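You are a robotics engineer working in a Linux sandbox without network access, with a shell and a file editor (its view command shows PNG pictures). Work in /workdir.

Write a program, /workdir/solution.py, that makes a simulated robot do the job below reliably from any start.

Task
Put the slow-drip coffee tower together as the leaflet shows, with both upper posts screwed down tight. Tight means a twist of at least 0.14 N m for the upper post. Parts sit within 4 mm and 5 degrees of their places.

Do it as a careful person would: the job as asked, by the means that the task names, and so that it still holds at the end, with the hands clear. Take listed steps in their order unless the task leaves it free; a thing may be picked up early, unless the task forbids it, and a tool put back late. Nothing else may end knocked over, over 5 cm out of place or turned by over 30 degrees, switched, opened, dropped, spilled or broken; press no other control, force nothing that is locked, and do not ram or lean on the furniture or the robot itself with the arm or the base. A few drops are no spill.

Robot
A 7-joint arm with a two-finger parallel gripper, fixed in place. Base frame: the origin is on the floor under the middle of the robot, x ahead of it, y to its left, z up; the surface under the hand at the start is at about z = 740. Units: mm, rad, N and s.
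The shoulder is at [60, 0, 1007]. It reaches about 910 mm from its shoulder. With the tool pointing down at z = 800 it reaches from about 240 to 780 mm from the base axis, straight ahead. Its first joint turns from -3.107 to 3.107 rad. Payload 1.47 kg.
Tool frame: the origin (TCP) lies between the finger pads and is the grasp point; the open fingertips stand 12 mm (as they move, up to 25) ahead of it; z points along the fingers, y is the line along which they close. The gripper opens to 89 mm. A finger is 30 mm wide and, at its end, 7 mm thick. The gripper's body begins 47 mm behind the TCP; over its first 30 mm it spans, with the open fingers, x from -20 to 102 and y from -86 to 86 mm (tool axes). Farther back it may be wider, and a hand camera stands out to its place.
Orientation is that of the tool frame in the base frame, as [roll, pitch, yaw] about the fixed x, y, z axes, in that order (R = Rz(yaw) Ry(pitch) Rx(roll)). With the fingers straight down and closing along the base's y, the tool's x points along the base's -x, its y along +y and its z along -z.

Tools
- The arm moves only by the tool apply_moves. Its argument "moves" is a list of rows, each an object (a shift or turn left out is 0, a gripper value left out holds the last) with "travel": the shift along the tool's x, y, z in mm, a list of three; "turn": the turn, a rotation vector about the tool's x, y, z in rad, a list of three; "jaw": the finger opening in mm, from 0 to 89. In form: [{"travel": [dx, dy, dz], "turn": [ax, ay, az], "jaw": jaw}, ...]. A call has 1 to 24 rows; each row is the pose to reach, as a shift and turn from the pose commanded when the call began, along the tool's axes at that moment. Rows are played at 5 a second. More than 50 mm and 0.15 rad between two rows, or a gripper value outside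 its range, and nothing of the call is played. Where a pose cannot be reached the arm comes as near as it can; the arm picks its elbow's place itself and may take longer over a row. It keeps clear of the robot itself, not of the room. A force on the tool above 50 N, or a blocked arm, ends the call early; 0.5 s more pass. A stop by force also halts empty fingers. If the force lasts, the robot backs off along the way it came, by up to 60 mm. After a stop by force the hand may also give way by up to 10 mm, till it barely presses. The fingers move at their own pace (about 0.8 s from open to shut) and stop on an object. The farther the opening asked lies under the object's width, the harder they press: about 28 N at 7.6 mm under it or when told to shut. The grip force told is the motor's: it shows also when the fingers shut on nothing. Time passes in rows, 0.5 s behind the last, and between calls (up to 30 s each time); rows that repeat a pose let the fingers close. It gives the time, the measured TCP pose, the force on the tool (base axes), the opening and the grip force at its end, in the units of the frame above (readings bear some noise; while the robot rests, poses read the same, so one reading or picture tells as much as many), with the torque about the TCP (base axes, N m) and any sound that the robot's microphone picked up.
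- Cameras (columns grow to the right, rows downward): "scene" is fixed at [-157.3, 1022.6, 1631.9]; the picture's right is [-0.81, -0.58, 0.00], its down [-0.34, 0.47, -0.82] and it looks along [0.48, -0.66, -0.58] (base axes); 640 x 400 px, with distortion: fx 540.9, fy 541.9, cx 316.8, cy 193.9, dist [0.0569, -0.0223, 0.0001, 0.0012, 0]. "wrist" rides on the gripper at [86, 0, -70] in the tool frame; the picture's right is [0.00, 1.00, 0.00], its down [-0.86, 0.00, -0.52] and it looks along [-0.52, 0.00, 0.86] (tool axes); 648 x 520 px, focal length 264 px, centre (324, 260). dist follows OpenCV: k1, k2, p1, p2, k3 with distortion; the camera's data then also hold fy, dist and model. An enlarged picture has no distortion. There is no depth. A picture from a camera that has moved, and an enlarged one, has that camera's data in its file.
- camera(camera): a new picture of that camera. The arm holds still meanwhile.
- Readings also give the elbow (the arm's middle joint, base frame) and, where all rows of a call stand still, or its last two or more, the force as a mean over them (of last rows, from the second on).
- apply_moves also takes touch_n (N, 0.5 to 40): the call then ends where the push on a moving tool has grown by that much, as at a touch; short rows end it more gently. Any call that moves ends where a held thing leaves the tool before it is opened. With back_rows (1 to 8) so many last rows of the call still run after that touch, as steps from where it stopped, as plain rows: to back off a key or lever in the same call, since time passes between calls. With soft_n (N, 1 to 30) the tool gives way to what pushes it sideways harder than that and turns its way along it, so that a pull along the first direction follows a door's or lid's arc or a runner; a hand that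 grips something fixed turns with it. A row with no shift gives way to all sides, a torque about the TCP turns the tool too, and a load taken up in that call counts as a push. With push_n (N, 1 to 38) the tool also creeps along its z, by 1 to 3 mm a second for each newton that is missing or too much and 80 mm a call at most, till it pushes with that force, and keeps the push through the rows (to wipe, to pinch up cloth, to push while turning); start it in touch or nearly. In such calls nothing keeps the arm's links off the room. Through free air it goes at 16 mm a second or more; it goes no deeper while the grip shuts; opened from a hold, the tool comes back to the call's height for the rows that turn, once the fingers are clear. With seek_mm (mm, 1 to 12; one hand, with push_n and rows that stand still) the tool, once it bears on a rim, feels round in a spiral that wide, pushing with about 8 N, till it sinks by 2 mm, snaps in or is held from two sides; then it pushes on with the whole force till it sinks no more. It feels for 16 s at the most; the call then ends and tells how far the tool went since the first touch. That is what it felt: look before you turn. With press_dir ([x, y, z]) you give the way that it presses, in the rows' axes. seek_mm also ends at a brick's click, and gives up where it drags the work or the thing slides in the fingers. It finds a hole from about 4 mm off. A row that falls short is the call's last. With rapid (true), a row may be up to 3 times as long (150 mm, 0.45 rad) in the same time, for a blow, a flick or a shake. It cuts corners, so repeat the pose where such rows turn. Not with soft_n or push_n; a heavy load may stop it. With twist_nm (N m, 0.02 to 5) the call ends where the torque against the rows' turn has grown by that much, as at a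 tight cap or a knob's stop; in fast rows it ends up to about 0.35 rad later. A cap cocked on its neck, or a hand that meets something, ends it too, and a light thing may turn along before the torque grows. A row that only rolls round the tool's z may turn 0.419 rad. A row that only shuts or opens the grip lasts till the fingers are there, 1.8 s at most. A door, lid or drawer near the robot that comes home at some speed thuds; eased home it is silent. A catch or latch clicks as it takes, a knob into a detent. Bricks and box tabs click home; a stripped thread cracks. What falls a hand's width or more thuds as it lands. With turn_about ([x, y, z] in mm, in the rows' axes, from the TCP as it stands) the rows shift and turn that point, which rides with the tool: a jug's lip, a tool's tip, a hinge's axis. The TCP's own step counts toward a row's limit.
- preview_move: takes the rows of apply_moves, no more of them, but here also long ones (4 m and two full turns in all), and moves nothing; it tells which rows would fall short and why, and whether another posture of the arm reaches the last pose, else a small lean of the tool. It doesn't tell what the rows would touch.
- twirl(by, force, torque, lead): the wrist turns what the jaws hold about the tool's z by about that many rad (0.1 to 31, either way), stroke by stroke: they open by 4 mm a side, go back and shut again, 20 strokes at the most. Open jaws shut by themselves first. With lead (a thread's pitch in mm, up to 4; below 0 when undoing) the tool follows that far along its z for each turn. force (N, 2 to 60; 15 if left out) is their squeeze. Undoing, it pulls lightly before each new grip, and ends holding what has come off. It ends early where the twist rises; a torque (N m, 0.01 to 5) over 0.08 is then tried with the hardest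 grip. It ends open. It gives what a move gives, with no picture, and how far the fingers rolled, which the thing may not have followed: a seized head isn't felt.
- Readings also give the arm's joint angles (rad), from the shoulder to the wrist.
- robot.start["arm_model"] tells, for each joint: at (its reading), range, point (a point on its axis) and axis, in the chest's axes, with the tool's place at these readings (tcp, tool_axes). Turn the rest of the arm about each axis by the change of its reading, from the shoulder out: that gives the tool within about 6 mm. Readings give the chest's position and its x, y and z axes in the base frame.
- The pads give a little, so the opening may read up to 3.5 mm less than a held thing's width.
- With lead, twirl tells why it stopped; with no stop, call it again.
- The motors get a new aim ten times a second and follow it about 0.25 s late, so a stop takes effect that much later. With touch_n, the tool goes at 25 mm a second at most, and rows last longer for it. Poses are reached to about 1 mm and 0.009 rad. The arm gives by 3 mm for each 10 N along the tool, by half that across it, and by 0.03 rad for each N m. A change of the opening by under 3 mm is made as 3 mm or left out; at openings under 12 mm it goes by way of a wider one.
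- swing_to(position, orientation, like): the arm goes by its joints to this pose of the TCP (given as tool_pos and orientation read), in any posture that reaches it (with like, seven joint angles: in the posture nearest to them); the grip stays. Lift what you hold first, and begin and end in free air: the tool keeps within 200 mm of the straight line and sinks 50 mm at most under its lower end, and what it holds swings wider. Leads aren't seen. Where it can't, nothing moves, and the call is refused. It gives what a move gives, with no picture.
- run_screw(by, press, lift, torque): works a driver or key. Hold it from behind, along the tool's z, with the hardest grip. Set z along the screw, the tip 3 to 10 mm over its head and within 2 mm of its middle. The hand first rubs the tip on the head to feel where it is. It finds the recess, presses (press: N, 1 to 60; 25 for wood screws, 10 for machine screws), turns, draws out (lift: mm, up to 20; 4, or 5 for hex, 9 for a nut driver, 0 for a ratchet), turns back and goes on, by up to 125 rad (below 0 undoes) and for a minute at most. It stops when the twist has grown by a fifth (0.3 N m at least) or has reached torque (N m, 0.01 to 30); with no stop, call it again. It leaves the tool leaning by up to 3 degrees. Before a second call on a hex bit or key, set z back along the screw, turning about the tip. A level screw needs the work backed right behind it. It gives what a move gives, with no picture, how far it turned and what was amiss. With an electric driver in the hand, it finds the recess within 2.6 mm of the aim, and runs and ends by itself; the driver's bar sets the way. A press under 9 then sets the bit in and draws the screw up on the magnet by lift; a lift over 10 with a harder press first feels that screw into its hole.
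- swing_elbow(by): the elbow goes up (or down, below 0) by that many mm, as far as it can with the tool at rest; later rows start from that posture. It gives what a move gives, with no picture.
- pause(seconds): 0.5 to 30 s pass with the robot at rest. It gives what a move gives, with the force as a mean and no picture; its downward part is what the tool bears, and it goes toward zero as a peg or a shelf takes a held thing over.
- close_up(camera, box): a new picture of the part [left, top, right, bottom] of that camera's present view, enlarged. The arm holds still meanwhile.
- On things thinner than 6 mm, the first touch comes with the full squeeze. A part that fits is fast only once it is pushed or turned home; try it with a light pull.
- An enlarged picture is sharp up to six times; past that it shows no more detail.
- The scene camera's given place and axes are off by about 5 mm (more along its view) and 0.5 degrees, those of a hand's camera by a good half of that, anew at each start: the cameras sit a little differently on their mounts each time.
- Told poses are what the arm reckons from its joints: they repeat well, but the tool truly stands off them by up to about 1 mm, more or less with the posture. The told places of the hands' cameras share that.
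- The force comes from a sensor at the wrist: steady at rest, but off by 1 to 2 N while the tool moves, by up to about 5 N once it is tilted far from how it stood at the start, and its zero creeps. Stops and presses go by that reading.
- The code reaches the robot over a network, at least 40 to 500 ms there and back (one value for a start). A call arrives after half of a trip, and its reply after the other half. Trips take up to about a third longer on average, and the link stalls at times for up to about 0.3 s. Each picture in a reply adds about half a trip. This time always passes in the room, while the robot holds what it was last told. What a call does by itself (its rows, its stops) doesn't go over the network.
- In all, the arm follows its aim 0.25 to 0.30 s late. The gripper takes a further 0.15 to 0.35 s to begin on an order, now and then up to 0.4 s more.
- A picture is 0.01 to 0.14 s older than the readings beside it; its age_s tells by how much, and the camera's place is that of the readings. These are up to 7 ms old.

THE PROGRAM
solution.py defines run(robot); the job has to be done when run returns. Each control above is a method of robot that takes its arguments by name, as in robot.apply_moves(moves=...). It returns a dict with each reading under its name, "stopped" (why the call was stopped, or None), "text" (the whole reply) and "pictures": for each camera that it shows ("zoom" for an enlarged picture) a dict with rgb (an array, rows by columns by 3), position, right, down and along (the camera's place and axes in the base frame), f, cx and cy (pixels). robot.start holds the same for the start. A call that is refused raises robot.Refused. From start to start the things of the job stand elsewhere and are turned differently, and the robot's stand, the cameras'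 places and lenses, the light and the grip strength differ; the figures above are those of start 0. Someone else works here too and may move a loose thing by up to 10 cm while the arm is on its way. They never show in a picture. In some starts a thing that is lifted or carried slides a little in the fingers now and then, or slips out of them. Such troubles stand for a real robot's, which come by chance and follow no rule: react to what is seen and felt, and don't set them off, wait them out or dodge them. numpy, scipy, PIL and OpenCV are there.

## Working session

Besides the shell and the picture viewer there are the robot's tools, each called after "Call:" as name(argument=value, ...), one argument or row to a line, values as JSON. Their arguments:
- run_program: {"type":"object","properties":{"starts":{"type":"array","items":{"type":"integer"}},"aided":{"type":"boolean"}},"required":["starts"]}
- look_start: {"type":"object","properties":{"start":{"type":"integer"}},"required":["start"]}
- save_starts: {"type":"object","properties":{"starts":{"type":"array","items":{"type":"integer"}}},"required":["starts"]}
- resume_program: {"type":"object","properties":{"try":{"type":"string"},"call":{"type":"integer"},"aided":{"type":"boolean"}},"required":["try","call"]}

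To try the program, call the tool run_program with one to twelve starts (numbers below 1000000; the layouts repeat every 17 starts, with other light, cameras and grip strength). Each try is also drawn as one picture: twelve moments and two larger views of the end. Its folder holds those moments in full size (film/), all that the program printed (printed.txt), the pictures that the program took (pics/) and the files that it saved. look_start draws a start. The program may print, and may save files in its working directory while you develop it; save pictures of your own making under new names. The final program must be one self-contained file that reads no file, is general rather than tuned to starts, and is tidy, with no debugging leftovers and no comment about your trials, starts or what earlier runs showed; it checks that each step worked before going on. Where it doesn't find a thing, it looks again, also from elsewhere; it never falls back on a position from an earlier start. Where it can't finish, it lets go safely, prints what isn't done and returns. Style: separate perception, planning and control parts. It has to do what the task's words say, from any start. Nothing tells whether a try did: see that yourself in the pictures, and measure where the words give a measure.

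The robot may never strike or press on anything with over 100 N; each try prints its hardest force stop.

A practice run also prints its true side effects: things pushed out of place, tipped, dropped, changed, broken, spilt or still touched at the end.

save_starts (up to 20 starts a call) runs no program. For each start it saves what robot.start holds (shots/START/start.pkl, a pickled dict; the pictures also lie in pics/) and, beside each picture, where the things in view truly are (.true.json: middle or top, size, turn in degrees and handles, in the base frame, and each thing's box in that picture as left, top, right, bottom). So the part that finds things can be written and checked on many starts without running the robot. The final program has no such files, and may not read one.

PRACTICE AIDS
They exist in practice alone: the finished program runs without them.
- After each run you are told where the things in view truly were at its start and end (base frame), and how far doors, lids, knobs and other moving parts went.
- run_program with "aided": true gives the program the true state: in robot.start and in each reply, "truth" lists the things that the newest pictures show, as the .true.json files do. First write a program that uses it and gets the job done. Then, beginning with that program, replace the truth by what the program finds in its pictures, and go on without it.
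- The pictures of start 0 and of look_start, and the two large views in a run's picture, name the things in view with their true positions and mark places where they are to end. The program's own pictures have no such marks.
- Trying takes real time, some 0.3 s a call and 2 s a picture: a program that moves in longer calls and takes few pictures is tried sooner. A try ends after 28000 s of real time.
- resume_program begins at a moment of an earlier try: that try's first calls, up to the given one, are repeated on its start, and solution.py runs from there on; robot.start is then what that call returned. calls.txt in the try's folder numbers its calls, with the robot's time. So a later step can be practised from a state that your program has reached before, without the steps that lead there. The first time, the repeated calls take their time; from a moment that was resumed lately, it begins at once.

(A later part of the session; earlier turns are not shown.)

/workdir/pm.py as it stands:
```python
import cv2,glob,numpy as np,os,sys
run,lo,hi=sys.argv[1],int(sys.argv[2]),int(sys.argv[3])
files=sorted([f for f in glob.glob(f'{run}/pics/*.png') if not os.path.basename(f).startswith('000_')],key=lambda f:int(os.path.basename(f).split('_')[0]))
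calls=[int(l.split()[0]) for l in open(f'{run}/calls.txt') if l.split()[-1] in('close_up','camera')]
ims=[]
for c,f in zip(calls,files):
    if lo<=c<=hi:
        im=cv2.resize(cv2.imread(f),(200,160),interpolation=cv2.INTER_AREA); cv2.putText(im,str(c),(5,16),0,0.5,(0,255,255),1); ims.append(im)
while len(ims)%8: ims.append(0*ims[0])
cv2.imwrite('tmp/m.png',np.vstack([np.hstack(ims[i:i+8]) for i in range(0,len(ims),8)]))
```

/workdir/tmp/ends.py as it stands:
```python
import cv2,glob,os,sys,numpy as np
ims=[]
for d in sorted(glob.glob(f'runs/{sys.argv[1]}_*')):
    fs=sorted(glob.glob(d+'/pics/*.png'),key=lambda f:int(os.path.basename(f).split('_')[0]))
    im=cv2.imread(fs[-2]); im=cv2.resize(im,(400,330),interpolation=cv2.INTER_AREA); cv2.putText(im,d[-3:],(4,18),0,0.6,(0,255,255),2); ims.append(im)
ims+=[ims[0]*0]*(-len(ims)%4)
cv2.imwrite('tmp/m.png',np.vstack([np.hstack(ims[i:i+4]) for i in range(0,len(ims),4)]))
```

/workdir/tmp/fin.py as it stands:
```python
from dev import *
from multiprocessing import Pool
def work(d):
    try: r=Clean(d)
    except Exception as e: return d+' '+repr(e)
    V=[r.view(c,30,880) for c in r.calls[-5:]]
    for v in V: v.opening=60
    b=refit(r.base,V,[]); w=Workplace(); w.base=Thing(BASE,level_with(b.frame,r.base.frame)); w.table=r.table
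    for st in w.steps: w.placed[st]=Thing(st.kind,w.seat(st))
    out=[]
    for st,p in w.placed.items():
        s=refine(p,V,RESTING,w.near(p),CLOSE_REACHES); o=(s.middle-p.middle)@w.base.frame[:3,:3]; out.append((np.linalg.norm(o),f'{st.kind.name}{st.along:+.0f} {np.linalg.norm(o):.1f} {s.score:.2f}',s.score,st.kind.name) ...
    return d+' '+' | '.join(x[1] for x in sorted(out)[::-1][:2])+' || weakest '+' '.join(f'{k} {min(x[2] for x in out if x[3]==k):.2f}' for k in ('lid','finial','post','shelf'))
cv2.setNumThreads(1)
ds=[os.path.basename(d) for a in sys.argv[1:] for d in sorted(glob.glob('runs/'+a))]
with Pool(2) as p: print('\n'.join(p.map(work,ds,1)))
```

Call:
run_program(
  starts=[308,309,310,311,312,313,314,315,316,317,318,319],
)

```text
start 308: the program ran to its end; ended at 1607 s after 676 calls; force stops 0; side effects: none; picture: runs/035_start308/film.png
truly, at the start (base frame, mm): tower base middle [607.0, 177.0, 793.0], turned -27.0 degrees; drip server middle [490.0, 377.0, 772.0], turned -76.0 degrees; server funnel middle [475.0, 461.0, 759.0], turned -157.0 degrees; grounds cylinder middle [637.0, 450.0, 786.0], turned -90.0 degrees; drip spreader middle [594.0, 634.0, 753.0], turned -81.0 degrees; drip valve middle [567.0, 413.0, 767.0], turned -75.0 degrees; water globe middle [637.0, 365.0, 790.0], turned -90.0 degrees; globe lid middle [443.0, 574.0, 755.0], turned 1.0 degrees; post finial middle [554.0, 490.0, 762.0], turned 22.0 degrees; tower shelf middle [710.0, 450.0, 762.0], turned -90.0 degrees; drip server middle [497.0, -65.0, 772.0], turned -90.0 degrees; server funnel middle [497.0, -150.0, 759.0], turned -90.0 degrees; grounds cylinder middle [637.0, -150.0, 786.0], turned -90.0 degrees; drip spreader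 middle [497.0, -235.0, 763.0], turned -90.0 degrees; drip valve middle [624.0, -87.0, 767.0], turned -81.0 degrees; water globe middle [623.0, 28.0, 774.0], turned 174.0 degrees
truly, at the end (base frame, mm): tower base middle [607.0, 177.0, 793.0], turned -27.0 degrees; drip server middle [567.0, 197.0, 774.0], turned -139.0 degrees; server funnel middle [567.0, 197.0, 799.0], turned 173.0 degrees; grounds cylinder middle [648.0, 157.0, 851.0], turned -132.0 degrees; drip spreader middle [568.0, 197.0, 886.0], turned -103.0 degrees; drip valve middle [567.0, 198.0, 927.0], turned -110.0 degrees; water globe middle [567.0, 198.0, 966.0], turned -99.0 degrees; globe lid middle [648.0, 157.0, 1007.0], turned -17.0 degrees; post finial middle [511.0, 226.0, 938.0], turned 11.0 degrees; tower shelf middle [608.0, 177.0, 829.0], turned 153.0 degrees; drip server middle [647.0, 156.0, 774.0], turned -30.0 degrees; server funnel middle [648.0, 157.0, 799.0], turned -57.0 degrees; grounds cylinder middle [569.0, 197.0, 851.0], turned -51.0 degrees; drip spreader middle [648.0, 157.0, 886.0], turned -48.0 degrees; drip valve middle [647.0, 157.0, 927.0], turned -48.0 degrees; water globe middle [648.0, 157.0, 966.0], turned -165.0 degrees
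Trouble: a funnel is not where it was.
The tower is complete.

start 309: the program ran to its end; ended at 1736 s after 715 calls; force stops 0; side effects: none; picture: runs/035_start309/film.png
truly, at the start (base frame, mm): tower base middle [520.0, 134.0, 793.0], turned 11.0 degrees; drip server middle [341.0, 309.0, 768.0], turned -98.0 degrees; server funnel middle [457.0, 378.0, 759.0], turned 109.0 degrees; grounds cylinder middle [537.0, 400.0, 786.0], turned -90.0 degrees; drip spreader middle [490.0, 507.0, 763.0], turned -165.0 degrees; drip valve middle [312.0, 382.0, 757.0], turned 88.0 degrees; water globe middle [537.0, 315.0, 790.0], turned -90.0 degrees; globe lid middle [335.0, 540.0, 754.0], turned -136.0 degrees; post finial middle [503.0, 574.0, 752.0], turned 102.0 degrees; tower shelf middle [610.0, 400.0, 762.0], turned -90.0 degrees; drip server middle [374.0, -60.0, 770.0], turned 154.0 degrees; server funnel middle [414.0, -373.0, 749.0], turned 156.0 degrees; grounds cylinder middle [403.0, -204.0, 784.0], turned 38.0 degrees; drip spreader middle [450.0, -285.0, 763.0], turned 41.0 degrees; drip valve middle [558.0, -12.0, 757.0], turned -70.0 degrees; water globe middle [537.0, -115.0, 790.0], turned -90.0 degrees
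truly, at the end (base frame, mm): tower base middle [520.0, 134.0, 793.0], turned 11.0 degrees; drip server middle [566.0, 143.0, 774.0], turned -50.0 degrees; server funnel middle [476.0, 125.0, 799.0], turned 142.0 degrees; grounds cylinder middle [477.0, 126.0, 851.0], turned -117.0 degrees; drip spreader middle [477.0, 126.0, 886.0], turned 169.0 degrees; drip valve middle [566.0, 142.0, 927.0], turned 60.0 degrees; water globe middle [477.0, 125.0, 966.0], turned -102.0 degrees; globe lid middle [566.0, 142.0, 1007.0], turned -117.0 degrees; post finial middle [413.0, 113.0, 938.0], turned -141.0 degrees; tower shelf middle [520.0, 134.0, 829.0], turned -169.0 degrees; drip server middle [476.0, 125.0, 774.0], turned -109.0 degrees; server funnel middle [565.0, 142.0, 799.0], turned 87.0 degrees; grounds cylinder middle [565.0, 143.0, 851.0], turned 102.0 degrees; drip spreader middle [565.0, 142.0, 886.0], turned 91.0 degrees; drip valve middle [477.0, 125.0, 927.0], turned -74.0 degrees; water globe middle [566.0, 142.0, 966.0], turned -55.0 degrees
The tower is complete.

start 310: the program ran to its end; ended at 1495 s after 716 calls; force stops 0; side effects: none; picture: runs/035_start310/film.png
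truly, at the start (base frame, mm): tower base middle [487.0, 326.0, 793.0], turned -132.0 degrees; drip server middle [136.0, 384.0, 762.0], turned -177.0 degrees; server funnel middle [64.0, 463.0, 749.0], turned 163.0 degrees; grounds cylinder middle [244.0, 585.0, 786.0], turned -47.0 degrees; drip spreader middle [59.0, 651.0, 753.0], turned -135.0 degrees; drip valve middle [6.0, 506.0, 757.0], turned 62.0 degrees; water globe middle [302.0, 524.0, 790.0], turned -47.0 degrees; globe lid middle [197.0, 516.0, 764.0], turned 135.0 degrees; post finial middle [96.0, 550.0, 762.0], turned 25.0 degrees; tower shelf middle [297.0, 635.0, 762.0], turned -47.0 degrees; drip server middle [470.0, 149.0, 772.0], turned 165.0 degrees; server funnel middle [595.0, 37.0, 759.0], turned -139.0 degrees; grounds cylinder middle [662.0, 168.0, 786.0], turned -45.0 degrees; drip spreader middle [762.0, 68.0, 759.0], turned 152.0 degrees; drip valve middle [587.0, 161.0, 767.0], turned 57.0 degrees; water globe middle [602.0, 228.0, 790.0], turned -45.0 degrees
truly, at the end (base frame, mm): tower base middle [487.0, 326.0, 793.0], turned -132.0 degrees; drip server middle [517.0, 360.0, 774.0], turned 141.0 degrees; server funnel middle [517.0, 360.0, 799.0], turned 139.0 degrees; grounds cylinder middle [518.0, 360.0, 851.0], turned -149.0 degrees; drip spreader middle [517.0, 360.0, 886.0], turned -145.0 degrees; drip valve middle [517.0, 359.0, 927.0], turned 9.0 degrees; water globe middle [517.0, 359.0, 966.0], turned -70.0 degrees; globe lid middle [518.0, 359.0, 1007.0], turned 102.0 degrees; post finial middle [560.0, 406.0, 938.0], turned -33.0 degrees; tower shelf middle [487.0, 326.0, 922.0], turned -132.0 degrees; drip server middle [457.0, 294.0, 774.0], turned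 179.0 degrees; server funnel middle [457.0, 294.0, 799.0], turned -103.0 degrees; grounds cylinder middle [457.0, 293.0, 851.0], turned -6.0 degrees; drip spreader middle [457.0, 294.0, 886.0], turned 165.0 degrees; drip valve middle [457.0, 293.0, 927.0], turned 55.0 degrees; water globe middle [457.0, 293.0, 966.0], turned -43.0 degrees
The tower is complete.

start 311: the program ran to its end; ended at 1630 s after 717 calls; force stops 0; side effects: none; picture: runs/035_start311/film.png
truly, at the start (base frame, mm): tower base middle [377.0, 433.0, 793.0], turned 38.0 degrees; drip server middle [13.0, 501.0, 762.0], turned -142.0 degrees; server funnel middle [92.0, 449.0, 749.0], turned 77.0 degrees; grounds cylinder middle [170.0, 671.0, 786.0], turned -42.0 degrees; drip spreader middle [0.0, 690.0, 760.0], turned 159.0 degrees; drip valve middle [147.0, 609.0, 767.0], turned -4.0 degrees; water globe middle [233.0, 614.0, 790.0], turned -42.0 degrees; globe lid middle [-43.0, 578.0, 754.0], turned -153.0 degrees; post finial middle [104.0, 664.0, 762.0], turned 140.0 degrees; tower shelf middle [218.0, 725.0, 762.0], turned -42.0 degrees; drip server middle [433.0, 200.0, 772.0], turned -45.0 degrees; server funnel middle [493.0, 139.0, 759.0], turned -45.0 degrees; grounds cylinder middle [752.0, 171.0, 774.0], turned 136.0 degrees; drip spreader middle [573.0, 55.0, 763.0], turned -30.0 degrees; drip valve middle [426.0, 279.0, 757.0], turned 5.0 degrees; water globe middle [456.0, 338.0, 766.0], turned 49.0 degrees
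truly, at the end (base frame, mm): tower base middle [377.0, 433.0, 793.0], turned 38.0 degrees; drip server middle [413.0, 460.0, 774.0], turned -157.0 degrees; server funnel middle [342.0, 404.0, 799.0], turned 61.0 degrees; grounds cylinder middle [343.0, 406.0, 851.0], turned -81.0 degrees; drip spreader middle [413.0, 461.0, 886.0], turned 84.0 degrees; drip valve middle [413.0, 461.0, 927.0], turned -94.0 degrees; water globe middle [413.0, 461.0, 966.0], turned -60.0 degrees; globe lid middle [413.0, 461.0, 1007.0], turned -166.0 degrees; post finial middle [292.0, 366.0, 938.0], turned 103.0 degrees; tower shelf middle [377.0, 433.0, 922.0], turned -142.0 degrees; drip server middle [343.0, 405.0, 774.0], turned -15.0 degrees; server funnel middle [413.0, 460.0, 799.0], turned -1.0 degrees; grounds cylinder middle [413.0, 461.0, 851.0], turned -173.0 degrees; drip spreader middle [343.0, 406.0, 886.0], turned 17.0 degrees; drip valve middle [342.0, 405.0, 927.0], turned 30.0 degrees; water globe middle [342.0, 405.0, 966.0], turned -50.0 degrees
The tower is complete.

start 312: the program ran to its end; ended at 1495 s after 660 calls; force stops 0; side effects: none; picture: runs/035_start312/film.png
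truly, at the start (base frame, mm): tower base middle [455.0, 458.0, 793.0], turned 43.0 degrees; drip server middle [199.0, 504.0, 772.0], turned -45.0 degrees; server funnel middle [139.0, 564.0, 759.0], turned -45.0 degrees; grounds cylinder middle [238.0, 663.0, 786.0], turned -45.0 degrees; drip spreader middle [119.0, 647.0, 763.0], turned -146.0 degrees; drip valve middle [130.0, 465.0, 757.0], turned -96.0 degrees; water globe middle [396.0, 520.0, 766.0], turned -171.0 degrees; globe lid middle [189.0, 613.0, 764.0], turned -45.0 degrees; post finial middle [24.0, 664.0, 752.0], turned -65.0 degrees; tower shelf middle [290.0, 714.0, 762.0], turned -45.0 degrees; drip server middle [503.0, 200.0, 772.0], turned -45.0 degrees; server funnel middle [643.0, 92.0, 759.0], turned 16.0 degrees; grounds cylinder middle [662.0, 239.0, 786.0], turned -45.0 degrees; drip spreader middle [735.0, 65.0, 753.0], turned 33.0 degrees; drip valve middle [469.0, 265.0, 757.0], turned -22.0 degrees; water globe middle [602.0, 299.0, 790.0], turned -45.0 degrees
truly, at the end (base frame, mm): tower base middle [455.0, 458.0, 793.0], turned 43.0 degrees; drip server middle [422.0, 427.0, 774.0], turned -90.0 degrees; server funnel middle [422.0, 427.0, 799.0], turned -77.0 degrees; grounds cylinder middle [423.0, 428.0, 851.0], turned -63.0 degrees; drip spreader middle [424.0, 429.0, 886.0], turned 173.0 degrees; drip valve middle [488.0, 488.0, 927.0], turned -94.0 degrees; water globe middle [421.0, 428.0, 966.0], turned 38.0 degrees; globe lid middle [422.0, 428.0, 1007.0], turned -76.0 degrees; post finial middle [375.0, 385.0, 938.0], turned 24.0 degrees; tower shelf middle [455.0, 458.0, 829.0], turned -138.0 degrees; drip server middle [489.0, 489.0, 774.0], turned 29.0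 degrees; server funnel middle [488.0, 489.0, 799.0], turned 44.0 degrees; grounds cylinder middle [489.0, 489.0, 851.0], turned -27.0 degrees; drip spreader middle [489.0, 488.0, 886.0], turned -61.0 degrees; drip valve middle [422.0, 427.0, 927.0], turned -7.0 degrees; water globe middle [488.0, 488.0, 966.0], turned -27.0 degrees
The tower is complete.

start 313: the program ran to its end; ended at 2362 s after 986 calls; force stops 0; side effects: none; picture: runs/035_start313/film.png
truly, at the start (base frame, mm): tower base middle [452.0, 143.0, 793.0], turned -28.0 degrees; drip server middle [291.0, 319.0, 768.0], turned -133.0 degrees; server funnel middle [400.0, 393.0, 759.0], turned 55.0 degrees; grounds cylinder middle [487.0, 400.0, 786.0], turned -90.0 degrees; drip spreader middle [412.0, 539.0, 760.0], turned 161.0 degrees; drip valve middle [417.0, 315.0, 769.0], turned -90.0 degrees; water globe middle [487.0, 315.0, 790.0], turned -90.0 degrees; globe lid middle [278.0, 453.0, 754.0], turned -112.0 degrees; post finial middle [357.0, 573.0, 752.0], turned -79.0 degrees; tower shelf middle [560.0, 400.0, 762.0], turned -90.0 degrees; drip server middle [316.0, -58.0, 769.0], turned -37.0 degrees; server funnel middle [347.0, -200.0, 759.0], turned -90.0 degrees; grounds cylinder middle [421.0, -170.0, 771.0], turned 76.0 degrees; drip spreader middle [351.0, -329.0, 763.0], turned 91.0 degrees; drip valve middle [391.0, -123.0, 762.0], turned 60.0 degrees; water globe middle [400.0, -78.0, 784.0], turned 100.0 degrees
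truly, at the end (base frame, mm): tower base middle [447.0, 145.0, 793.0], turned -28.0 degrees; drip server middle [408.0, 167.0, 774.0], turned -120.0 degrees; server funnel middle [487.0, 124.0, 799.0], turned 26.0 degrees; grounds cylinder middle [487.0, 125.0, 851.0], turned -136.0 degrees; drip spreader middle [488.0, 125.0, 886.0], turned 101.0 degrees; drip valve middle [487.0, 124.0, 927.0], turned -124.0 degrees; water globe middle [487.0, 124.0, 966.0], turned -107.0 degrees; globe lid middle [486.0, 124.0, 1007.0], turned -93.0 degrees; post finial middle [352.0, 196.0, 938.0], turned 3.0 degrees; tower shelf middle [447.0, 146.0, 829.0], turned 152.0 degrees; drip server middle [487.0, 124.0, 774.0], turned 110.0 degrees; server funnel middle [408.0, 166.0, 799.0], turned -45.0 degrees; grounds cylinder middle [408.0, 166.0, 851.0], turned 15.0 degrees; drip spreader middle [408.0, 167.0, 886.0], turned 166.0 degrees; drip valve middle [408.0, 167.0, 927.0], turned -38.0 degrees; water globe middle [408.0, 167.0, 966.0], turned 136.0 degrees
Trouble: a move was stopped (stopped in row 6: the held thing left the tool; the commanded pose is now the measured one).
Trouble: a move was stopped (stopped in row 8: the held thing left the tool; the commanded pose is now the measured one).
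Trouble: the hand met something on its way down.
Trouble: a move was stopped (stopped in row 3: the held thing left the tool; the commanded pose is now the measured one).
Trouble: a lid is not where it was.
The tower is complete.

start 314: the program ran to its end; ended at 1418 s after 685 calls; force stops 0; side effects: none; picture: runs/035_start314/film.png
truly, at the start (base frame, mm): tower base middle [460.0, 407.0, 793.0], turned -105.0 degrees; drip server middle [179.0, 496.0, 772.0], turned 138.0 degrees; server funnel middle [27.0, 521.0, 750.0], turned 3.0 degrees; grounds cylinder middle [203.0, 627.0, 786.0], turned -45.0 degrees; drip spreader middle [39.0, 614.0, 763.0], turned 45.0 degrees; drip valve middle [94.0, 450.0, 757.0], turned 65.0 degrees; water globe middle [263.0, 567.0, 790.0], turned -45.0 degrees; globe lid middle [153.0, 578.0, 764.0], turned -45.0 degrees; post finial middle [46.0, 706.0, 752.0], turned 83.0 degrees; tower shelf middle [254.0, 679.0, 762.0], turned -45.0 degrees; drip server middle [468.0, 164.0, 772.0], turned -45.0 degrees; server funnel middle [528.0, 104.0, 759.0], turned -45.0 degrees; grounds cylinder middle [719.0, 53.0, 774.0], turned 94.0 degrees; drip spreader middle [607.0, 52.0, 763.0], turned 111.0 degrees; drip valve middle [518.0, 214.0, 769.0], turned -45.0 degrees; water globe middle [567.0, 263.0, 790.0], turned -45.0 degrees
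truly, at the end (base frame, mm): tower base middle [459.0, 407.0, 793.0], turned -105.0 degrees; drip server middle [471.0, 451.0, 774.0], turned 142.0 degrees; server funnel middle [471.0, 452.0, 799.0], turned 3.0 degrees; grounds cylinder middle [449.0, 364.0, 851.0], turned -78.0 degrees; drip spreader middle [471.0, 451.0, 886.0], turned -2.0 degrees; drip valve middle [472.0, 451.0, 927.0], turned 31.0 degrees; water globe middle [472.0, 451.0, 966.0], turned -66.0 degrees; globe lid middle [472.0, 451.0, 1007.0], turned -65.0 degrees; post finial middle [487.0, 512.0, 938.0], turned 63.0 degrees; tower shelf middle [460.0, 408.0, 922.0], turned -105.0 degrees; drip server middle [448.0, 364.0, 774.0], turned 15.0 degrees; server funnel middle [448.0, 364.0, 799.0], turned -13.0 degrees; grounds cylinder middle [472.0, 450.0, 851.0], turned 149.0 degrees; drip spreader middle [448.0, 363.0, 886.0], turned 151.0 degrees; drip valve middle [448.0, 364.0, 927.0], turned -28.0 degrees; water globe middle [448.0, 364.0, 966.0], turned -35.0 degrees
The tower is complete.

start 315: the program ran to its end; ended at 1593 s after 768 calls; force stops 0; side effects: none; picture: runs/035_start315/film.png
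truly, at the start (base frame, mm): tower base middle [304.0, 388.0, 793.0], turned -127.0 degrees; drip server middle [93.0, 468.0, 772.0], turned -45.0 degrees; server funnel middle [-71.0, 519.0, 749.0], turned 124.0 degrees; grounds cylinder middle [132.0, 627.0, 786.0], turned -45.0 degrees; drip spreader middle [51.0, 774.0, 753.0], turned 144.0 degrees; drip valve middle [41.0, 419.0, 757.0], turned 144.0 degrees; water globe middle [192.0, 567.0, 790.0], turned -45.0 degrees; globe lid middle [-91.0, 608.0, 759.0], turned -95.0 degrees; post finial middle [-9.0, 620.0, 762.0], turned -46.0 degrees; tower shelf middle [184.0, 679.0, 762.0], turned -45.0 degrees; drip server middle [347.0, 142.0, 769.0], turned 86.0 degrees; server funnel middle [457.0, 104.0, 759.0], turned -45.0 degrees; grounds cylinder middle [634.0, 35.0, 774.0], turned 140.0 degrees; drip spreader middle [518.0, 44.0, 763.0], turned -45.0 degrees; drip valve middle [445.0, 187.0, 767.0], turned -36.0 degrees; water globe middle [446.0, 311.0, 767.0], turned 52.0 degrees
truly, at the end (base frame, mm): tower base middle [304.0, 388.0, 793.0], turned -127.0 degrees; drip server middle [332.0, 425.0, 774.0], turned -41.0 degrees; server funnel middle [332.0, 425.0, 799.0], turned 107.0 degrees; grounds cylinder middle [278.0, 353.0, 851.0], turned -74.0 degrees; drip spreader middle [333.0, 423.0, 886.0], turned 132.0 degrees; drip valve middle [333.0, 424.0, 927.0], turned 117.0 degrees; water globe middle [333.0, 424.0, 966.0], turned -56.0 degrees; globe lid middle [332.0, 424.0, 1007.0], turned -165.0 degrees; post finial middle [369.0, 475.0, 938.0], turned -92.0 degrees; tower shelf middle [304.0, 388.0, 829.0], turned -127.0 degrees; drip server middle [278.0, 351.0, 774.0], turned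 159.0 degrees; server funnel middle [278.0, 351.0, 799.0], turned -2.0 degrees; grounds cylinder middle [332.0, 425.0, 851.0], turned -137.0 degrees; drip spreader middle [278.0, 351.0, 886.0], turned 16.0 degrees; drip valve middle [278.0, 353.0, 927.0], turned -13.0 degrees; water globe middle [278.0, 352.0, 966.0], turned -19.0 degrees
Trouble: a server is not where it was.
Trouble: a move was stopped (stopped in row 2: the held thing left the tool; the commanded pose is now the measured one).
Trouble: a move was stopped (stopped in row 4: the held thing left the tool; the commanded pose is now the measured one).
The tower is complete.

start 316: the program ran to its end; ended at 1971 s after 885 calls; force stops 0; side effects: none; picture: runs/035_start316/film.png
truly, at the start (base frame, mm): tower base middle [456.0, 415.0, 793.0], turned -131.0 degrees; drip server middle [200.0, 436.0, 770.0], turned 140.0 degrees; server funnel middle [109.0, 491.0, 749.0], turned 41.0 degrees; grounds cylinder middle [273.0, 627.0, 786.0], turned -45.0 degrees; drip spreader middle [57.0, 622.0, 753.0], turned 70.0 degrees; drip valve middle [284.0, 518.0, 769.0], turned -45.0 degrees; water globe middle [334.0, 567.0, 790.0], turned -45.0 degrees; globe lid middle [224.0, 578.0, 764.0], turned -45.0 degrees; post finial middle [191.0, 618.0, 762.0], turned 97.0 degrees; tower shelf middle [325.0, 679.0, 762.0], turned -45.0 degrees; drip server middle [521.0, 159.0, 772.0], turned -127.0 degrees; server funnel middle [599.0, 106.0, 759.0], turned -54.0 degrees; grounds cylinder middle [835.0, 44.0, 762.0], turned -142.0 degrees; drip spreader middle [790.0, 62.0, 753.0], turned 110.0 degrees; drip valve middle [469.0, 255.0, 757.0], turned -74.0 degrees; water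 globe middle [661.0, 175.0, 777.0], turned -152.0 degrees
truly, at the end (base frame, mm): tower base middle [456.0, 415.0, 793.0], turned -131.0 degrees; drip server middle [428.0, 382.0, 774.0], turned 136.0 degrees; server funnel middle [486.0, 450.0, 799.0], turned 21.0 degrees; grounds cylinder middle [428.0, 381.0, 851.0], turned -90.0 degrees; drip spreader middle [428.0, 381.0, 886.0], turned 25.0 degrees; drip valve middle [486.0, 450.0, 927.0], turned -57.0 degrees; water globe middle [428.0, 382.0, 966.0], turned -56.0 degrees; globe lid middle [428.0, 382.0, 1007.0], turned -64.0 degrees; post finial middle [386.0, 334.0, 938.0], turned 61.0 degrees; tower shelf middle [457.0, 415.0, 829.0], turned -131.0 degrees; drip server middle [486.0, 450.0, 774.0], turned -125.0 degrees; server funnel middle [428.0, 382.0, 799.0], turned -29.0 degrees; grounds cylinder middle [487.0, 449.0, 851.0], turned 91.0 degrees; drip spreader middle [487.0, 449.0, 886.0], turned 138.0 degrees; drip valve middle [427.0, 381.0, 927.0], turned -22.0 degrees; water globe middle [486.0, 450.0, 966.0], turned -10.0 degrees
Trouble: a cylinder has slid too far in the fingers.
Trouble: a cylinder could not be lifted.
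Trouble: a globe could not be lifted.
The tower is complete.

start 317: the program ran to its end; ended at 1765 s after 762 calls; force stops 0; side effects: none; picture: runs/035_start317/film.png
truly, at the start (base frame, mm): tower base middle [470.0, 111.0, 793.0], turned -94.0 degrees; drip server middle [347.0, 315.0, 772.0], turned -90.0 degrees; server funnel middle [280.0, 438.0, 749.0], turned -72.0 degrees; grounds cylinder middle [487.0, 400.0, 786.0], turned -90.0 degrees; drip spreader middle [442.0, 548.0, 753.0], turned 100.0 degrees; drip valve middle [364.0, 372.0, 767.0], turned 92.0 degrees; water globe middle [487.0, 315.0, 790.0], turned -90.0 degrees; globe lid middle [417.0, 400.0, 764.0], turned -90.0 degrees; post finial middle [372.0, 505.0, 762.0], turned -107.0 degrees; tower shelf middle [560.0, 400.0, 762.0], turned -90.0 degrees; drip server middle [347.0, -115.0, 772.0], turned -90.0 degrees; server funnel middle [458.0, -371.0, 749.0], turned 161.0 degrees; grounds cylinder middle [516.0, -139.0, 774.0], turned 3.0 degrees; drip spreader middle [389.0, -271.0, 763.0], turned 68.0 degrees; drip valve middle [497.0, -91.0, 767.0], turned -24.0 degrees; water globe middle [358.0, -18.0, 774.0], turned -61.0 degrees
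truly, at the end (base frame, mm): tower base middle [470.0, 111.0, 793.0], turned -94.0 degrees; drip server middle [473.0, 155.0, 774.0], turned -102.0 degrees; server funnel middle [468.0, 66.0, 799.0], turned -49.0 degrees; grounds cylinder middle [474.0, 156.0, 851.0], turned -117.0 degrees; drip spreader middle [474.0, 156.0, 886.0], turned 89.0 degrees; drip valve middle [474.0, 155.0, 927.0], turned 75.0 degrees; water globe middle [475.0, 156.0, 966.0], turned -119.0 degrees; globe lid middle [475.0, 156.0, 1007.0], turned -108.0 degrees; post finial middle [478.0, 219.0, 938.0], turned -134.0 degrees; tower shelf middle [470.0, 110.0, 829.0], turned -94.0 degrees; drip server middle [468.0, 66.0, 774.0], turned 0.0 degrees; server funnel middle [472.0, 155.0, 799.0], turned 76.0 degrees; grounds cylinder middle [467.0, 65.0, 851.0], turned -88.0 degrees; drip spreader middle [467.0, 66.0, 886.0], turned 112.0 degrees; drip valve middle [467.0, 65.0, 927.0], turned 0.0 degrees; water globe middle [467.0, 65.0, 966.0], turned -124.0 degrees
Trouble: a server is not where it was.
Trouble: a move was stopped (stopped in row 1: the held thing left the tool; the commanded pose is now the measured one).
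The tower is complete.

start 318: the program ran to its end; ended at 1414 s after 693 calls; force stops 0; side effects: none; picture: runs/035_start318/film.png
truly, at the start (base frame, mm): tower base middle [487.0, -19.0, 793.0], turned 21.0 degrees; drip server middle [331.0, 403.0, 762.0], turned -56.0 degrees; server funnel middle [358.0, 276.0, 757.0], turned 169.0 degrees; grounds cylinder middle [542.0, 282.0, 786.0], turned -92.0 degrees; drip spreader middle [489.0, 373.0, 763.0], turned -76.0 degrees; drip valve middle [345.0, 204.0, 757.0], turned -122.0 degrees; water globe middle [504.0, 206.0, 784.0], turned 90.0 degrees; globe lid middle [472.0, 284.0, 764.0], turned -92.0 degrees; post finial middle [398.0, 484.0, 752.0], turned 101.0 degrees; tower shelf middle [615.0, 280.0, 762.0], turned -92.0 degrees; drip server middle [395.0, -154.0, 768.0], turned -106.0 degrees; server funnel middle [397.0, -374.0, 759.0], turned -1.0 degrees; grounds cylinder middle [537.0, -300.0, 786.0], turned -90.0 degrees; drip spreader middle [431.0, -470.0, 753.0], turned 119.0 degrees; drip valve middle [509.0, -152.0, 757.0], turned -145.0 degrees; water globe middle [537.0, -215.0, 790.0], turned -90.0 degrees
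truly, at the end (base frame, mm): tower base middle [487.0, -19.0, 793.0], turned 21.0 degrees; drip server middle [530.0, -2.0, 774.0], turned -127.0 degrees; server funnel middle [446.0, -35.0, 799.0], turned 174.0 degrees; grounds cylinder middle [530.0, -3.0, 851.0], turned -132.0 degrees; drip spreader middle [445.0, -35.0, 886.0], turned -131.0 degrees; drip valve middle [529.0, -1.0, 927.0], turned -154.0 degrees; water globe middle [530.0, -2.0, 966.0], turned 89.0 degrees; globe lid middle [446.0, -35.0, 1007.0], turned -133.0 degrees; post finial middle [587.0, 20.0, 938.0], turned -172.0 degrees; tower shelf middle [487.0, -18.0, 922.0], turned -159.0 degrees; drip server middle [445.0, -35.0, 774.0], turned -25.0 degrees; server funnel middle [530.0, -3.0, 799.0], turned 47.0 degrees; grounds cylinder middle [446.0, -35.0, 851.0], turned -42.0 degrees; drip spreader middle [531.0, -3.0, 886.0], turned 51.0 degrees; drip valve middle [446.0, -35.0, 927.0], turned -99.0 degrees; water globe middle [446.0, -35.0, 966.0], turned -73.0 degrees
The tower is complete.

start 319: the program ran to its end; ended at 1523 s after 701 calls; force stops 0; side effects: none; picture: runs/035_start319/film.png
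truly, at the start (base frame, mm): tower base middle [385.0, 467.0, 793.0], turned -40.0 degrees; drip server middle [-79.0, 609.0, 762.0], turned -136.0 degrees; server funnel middle [104.0, 588.0, 759.0], turned -150.0 degrees; grounds cylinder middle [167.0, 663.0, 786.0], turned -45.0 degrees; drip spreader middle [6.0, 699.0, 759.0], turned 153.0 degrees; drip valve middle [178.0, 553.0, 769.0], turned -45.0 degrees; water globe middle [227.0, 603.0, 790.0], turned -45.0 degrees; globe lid middle [101.0, 460.0, 759.0], turned 131.0 degrees; post finial middle [60.0, 798.0, 752.0], turned 94.0 degrees; tower shelf middle [219.0, 714.0, 762.0], turned -45.0 degrees; drip server middle [411.0, 198.0, 772.0], turned 35.0 degrees; server funnel middle [493.0, 139.0, 759.0], turned -45.0 degrees; grounds cylinder middle [631.0, 50.0, 774.0], turned -88.0 degrees; drip spreader middle [553.0, 79.0, 763.0], turned -45.0 degrees; drip valve middle [379.0, 267.0, 757.0], turned 137.0 degrees; water globe middle [532.0, 299.0, 790.0], turned -45.0 degrees
truly, at the end (base frame, mm): tower base middle [385.0, 467.0, 793.0], turned -40.0 degrees; drip server middle [351.0, 496.0, 774.0], turned -136.0 degrees; server funnel middle [351.0, 495.0, 799.0], turned -161.0 degrees; grounds cylinder middle [418.0, 439.0, 851.0], turned -8.0 degrees; drip spreader middle [351.0, 497.0, 886.0], turned 82.0 degrees; drip valve middle [351.0, 497.0, 927.0], turned -52.0 degrees; water globe middle [351.0, 497.0, 966.0], turned -46.0 degrees; globe lid middle [351.0, 497.0, 1007.0], turned 150.0 degrees; post finial middle [303.0, 537.0, 938.0], turned 63.0 degrees; tower shelf middle [384.0, 468.0, 829.0], turned -40.0 degrees; drip server middle [420.0, 437.0, 774.0], turned 66.0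 degrees; server funnel middle [420.0, 437.0, 799.0], turned 19.0 degrees; grounds cylinder middle [351.0, 497.0, 851.0], turned 3.0 degrees; drip spreader middle [419.0, 439.0, 886.0], turned -13.0 degrees; drip valve middle [420.0, 438.0, 927.0], turned 137.0 degrees; water globe middle [420.0, 439.0, 966.0], turned -30.0 degrees
Trouble: a server is not where it was.
The tower is complete.
```

```bash
cd /workdir && export PYTHONPATH=.:$PYTHONPATH; cmp solution.py solution_035.py && cmp solution.py runs/035_start308/solution.py && echo same; python3 tmp/fin.py '035_*'; python3 tmp/ends.py 035; for d in runs/035_*; do echo -n "$(grep -c twirl $d/calls.txt) "; done; echo; grep -n "open(\|pickle\|truth\|imwrite\|imread\|print(" solution.py; sed -n 1,28p solution.py
```

```text
same
035_start308 cylinder+45 1.7 0.49 | server+45 1.5 0.41 || weakest lid 0.77 finial 0.69 post 0.72 shelf 0.75
035_start309 globe+45 1.5 0.60 | server+45 1.4 0.41 || weakest lid 0.60 finial 0.61 post 0.70 shelf 0.57
035_start310 server+45 1.6 0.32 | server-45 1.5 0.40 || weakest lid 0.72 finial 0.63 post 0.78 shelf 0.82
035_start311 spreader-45 1.5 0.59 | server-45 1.4 0.37 || weakest lid 0.77 finial 0.66 post 0.77 shelf 0.82
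035_start312 spreader-45 2.9 0.61 | cylinder-45 1.9 0.49 || weakest lid 0.79 finial 0.70 post 0.76 shelf 0.87
035_start313 spreader-45 1.6 0.56 | server+45 1.4 0.34 || weakest lid 0.73 finial 0.65 post 0.62 shelf 0.75
035_start314 funnel+45 1.3 0.86 | server-45 0.9 0.39 || weakest lid 0.74 finial 0.74 post 0.71 shelf 0.80
035_start315 spreader+45 1.6 0.63 | funnel-45 1.4 0.80 || weakest lid 0.67 finial 0.65 post 0.64 shelf 0.76
035_start316 spreader+45 1.8 0.67 | globe-45 1.6 0.64 || weakest lid 0.71 finial 0.63 post 0.76 shelf 0.78
035_start317 lid+45 2.1 0.78 | server+45 1.8 0.31 || weakest lid 0.78 finial 0.70 post 0.65 shelf 0.79
035_start318 spreader+45 2.2 0.64 | cylinder+45 1.5 0.48 || weakest lid 0.76 finial 0.72 post 0.75 shelf 0.82
035_start319 server+45 1.7 0.45 | spreader+45 1.5 0.69 || weakest lid 0.83 finial 0.76 post 0.64 shelf 0.72
4 4 4 4 7 5 4 4 4 5 4 4 
2409:        print(f"Trouble: {trouble}.")
2417:    print("Not done: " + ", ".join(step.kind.name for step in pending) if pending else "The tower is complete.")
"""Assembles the slow-drip coffee tower.

Sections: geometry, the kit, perception, planning, control, the job.
Units are mm, rad and N. A pose is a 4 x 4 matrix, in the base frame unless said otherwise.
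"""
from collections import Counter
from contextlib import suppress
from dataclasses import dataclass
from functools import cache, cached_property
from itertools import product

import cv2
import numpy as np
from scipy.spatial.transform import Rotation

# ======================================================================================
# Geometry
# ======================================================================================

X, Y, UP = np.eye(3)


def unit(v):
    return v / (np.linalg.norm(v, axis=-1, keepdims=True) + 1e-12)


def rotation(vector):
    return cv2.Rodrigues(np.asarray(vector, float))[0]
```

View /workdir/tmp/m.png

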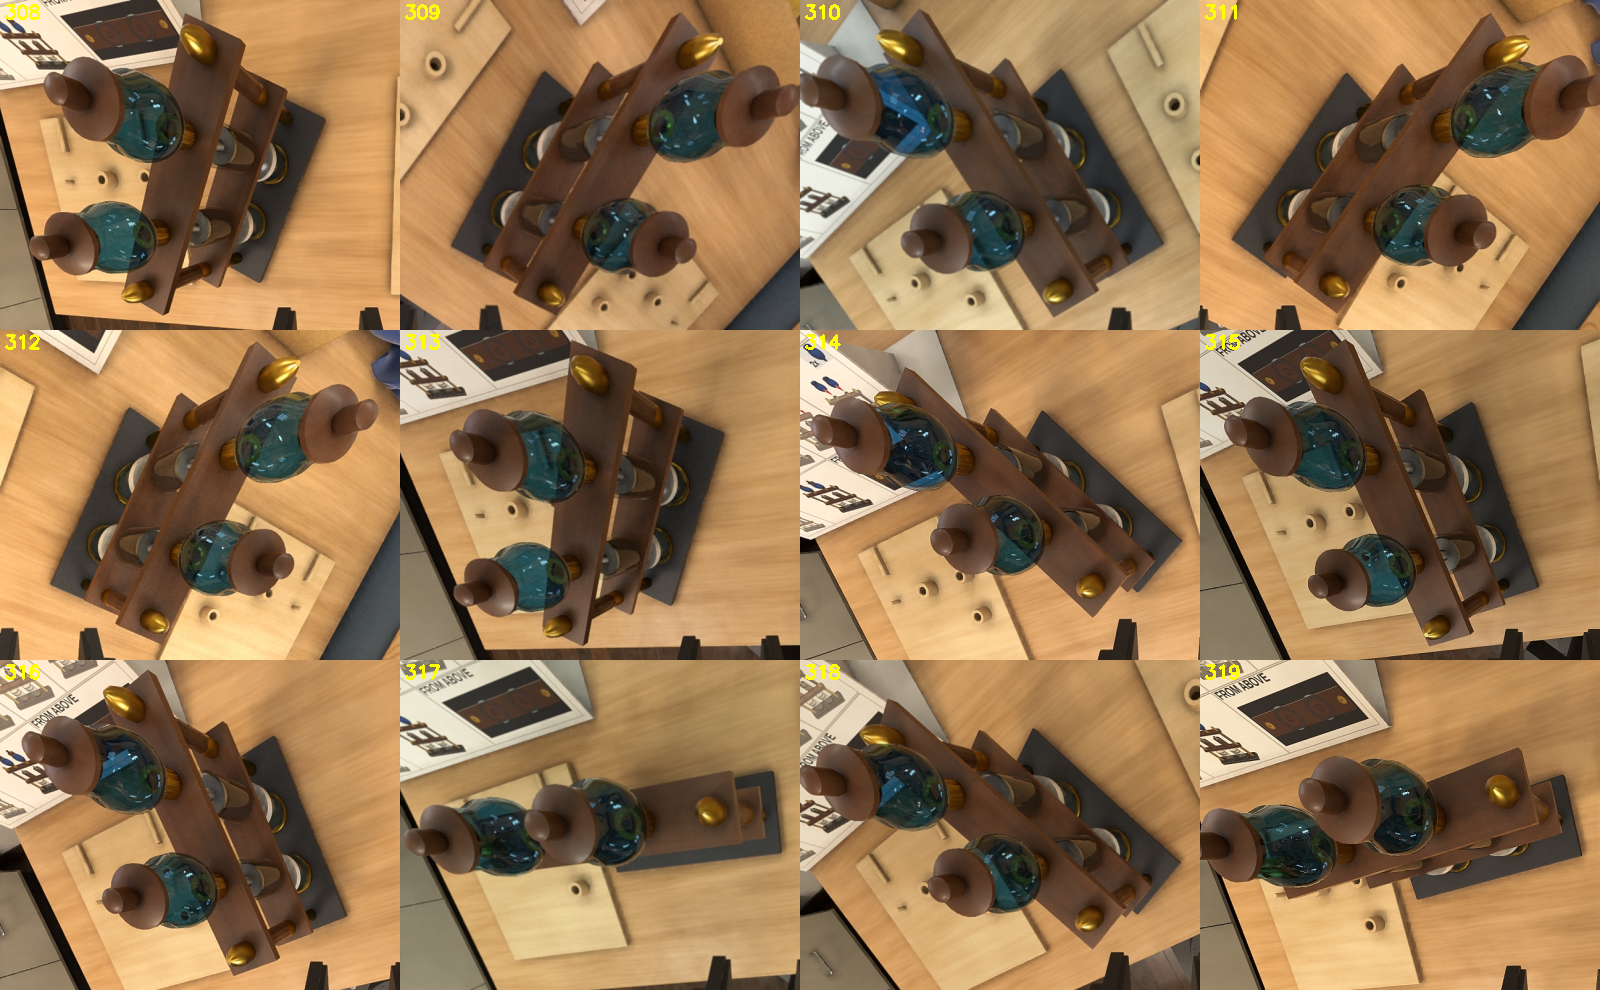

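```bash
cd /workdir && for s in 312 313 317; do grep -B1 twirl runs/035_start$s/calls.txt | awk '/^--/{printf "| ";next}{printf "%s:%d%s ",$1,$2,substr($4,1,1)}'; echo; done; cat runs/0{26,29,30}_*/log.txt | grep -i "twist\|rolled" | sed 's/^\[[^]]*\] *//; s/\] \[.*//; s/[0-9]\+\.[0-9]\+ rad/N rad/g' | cut -c1-330 | sort | uniq -c | sort -rn | head -8
```

```text
241:460a 242:522t 243:566t | 281:633a 282:698t 283:700t 284:763t 285:766t 286:801t 
308:665a 309:728t 310:810t | 349:886a 350:949t 351:1018t 352:1030t 
303:633a 304:696t 305:752t | 342:819a 343:881t 344:951t 345:963t 
     13 NOTE: None ['fingers rolled: 18.326', 'strokes: 7'
     12 NOTE: None ['fingers rolled: 18.5', 'strokes: 7'
     11 NOTE: None ['fingers rolled: 18.675', 'strokes: 7'
      6 NOTE: the twist at the wrist rose to the torque asked for ['fingers rolled: 6.737', 'strokes: 5'
      5 NOTE: None ['fingers rolled: 19.199', 'strokes: 7'
      5 NOTE: None ['fingers rolled: 18.85', 'strokes: 7'
      4 NOTE: the twist at the wrist rose to the torque asked for ['fingers rolled: 6.754', 'strokes: 5'
      3 NOTE: the twist at the wrist rose to the torque asked for ['fingers rolled: 6.72', 'strokes: 5'
```

```bash
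cd /workdir && cat runs/*/log.txt | grep "fingers rolled" | sed 's/^\[[^]]*\] *//; s/ \[.fingers rolled.*//' | cut -c1-220 | sort | uniq -c | sort -rn | head; python3 pm.py runs/035_start312 268 300
```

```text
    253 NOTE: None
    233 NOTE: the twist at the wrist rose to the torque asked for
      5 NOTE: the wrist has no room to roll
      1 twirl {'by': 31.0, 'force': 15.0, 'torque': 0.22, 'lead': 1.25} {'stopped': None, 'text': 'time_s: 621.3\ntool_pos: [617.7, 124.4, 900.4]\norientation: [3.14, -0.012, -2.655]\nwrist_force: [-0.1, 0.0, 0.0]\nmean force: [
      1 twirl {'by': 31.0, 'force': 15.0, 'torque': 0.22, 'lead': 1.25} {'stopped': None, 'text': 'time_s: 462.3\ntool_pos: [426.0, 23.9, 905.7]\norientation: [3.138, 0.003, 2.718]\nwrist_force: [0.1, 0.0, 0.2]\nmean force: [-0.
      1 twirl {'by': 31.0, 'force': 15.0, 'torque': 0.22, 'lead': 1.25} {'stopped': 'the twist at the wrist rose to the torque asked for', 'text': 'time_s: 673.4\ntool_pos: [618.4, 124.5, 898.7]\norientation: [-3.142, 0.007, -0.
      1 twirl {'by': 31.0, 'force': 15.0, 'torque': 0.22, 'lead': 1.25} {'stopped': 'the twist at the wrist rose to the torque asked for', 'text': 'time_s: 516.4\ntool_pos: [426.3, 23.4, 903.7]\norientation: [-3.138, -0.01, -0.5
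      1 NOTE: the arm has no room for the strokes
      1 NOTE: it turns too hard, or the strokes slip, at about 0.18 N m
```

View /workdir/tmp/m.png

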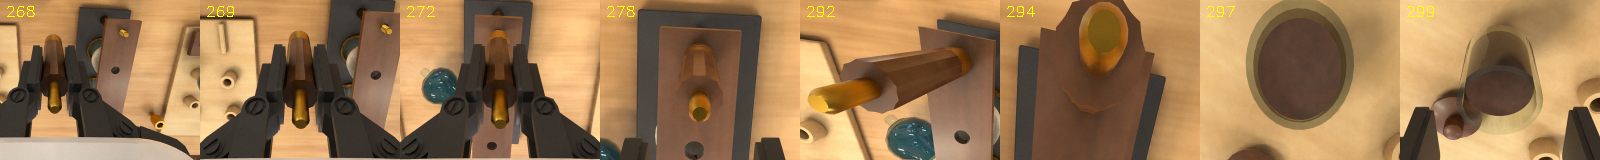

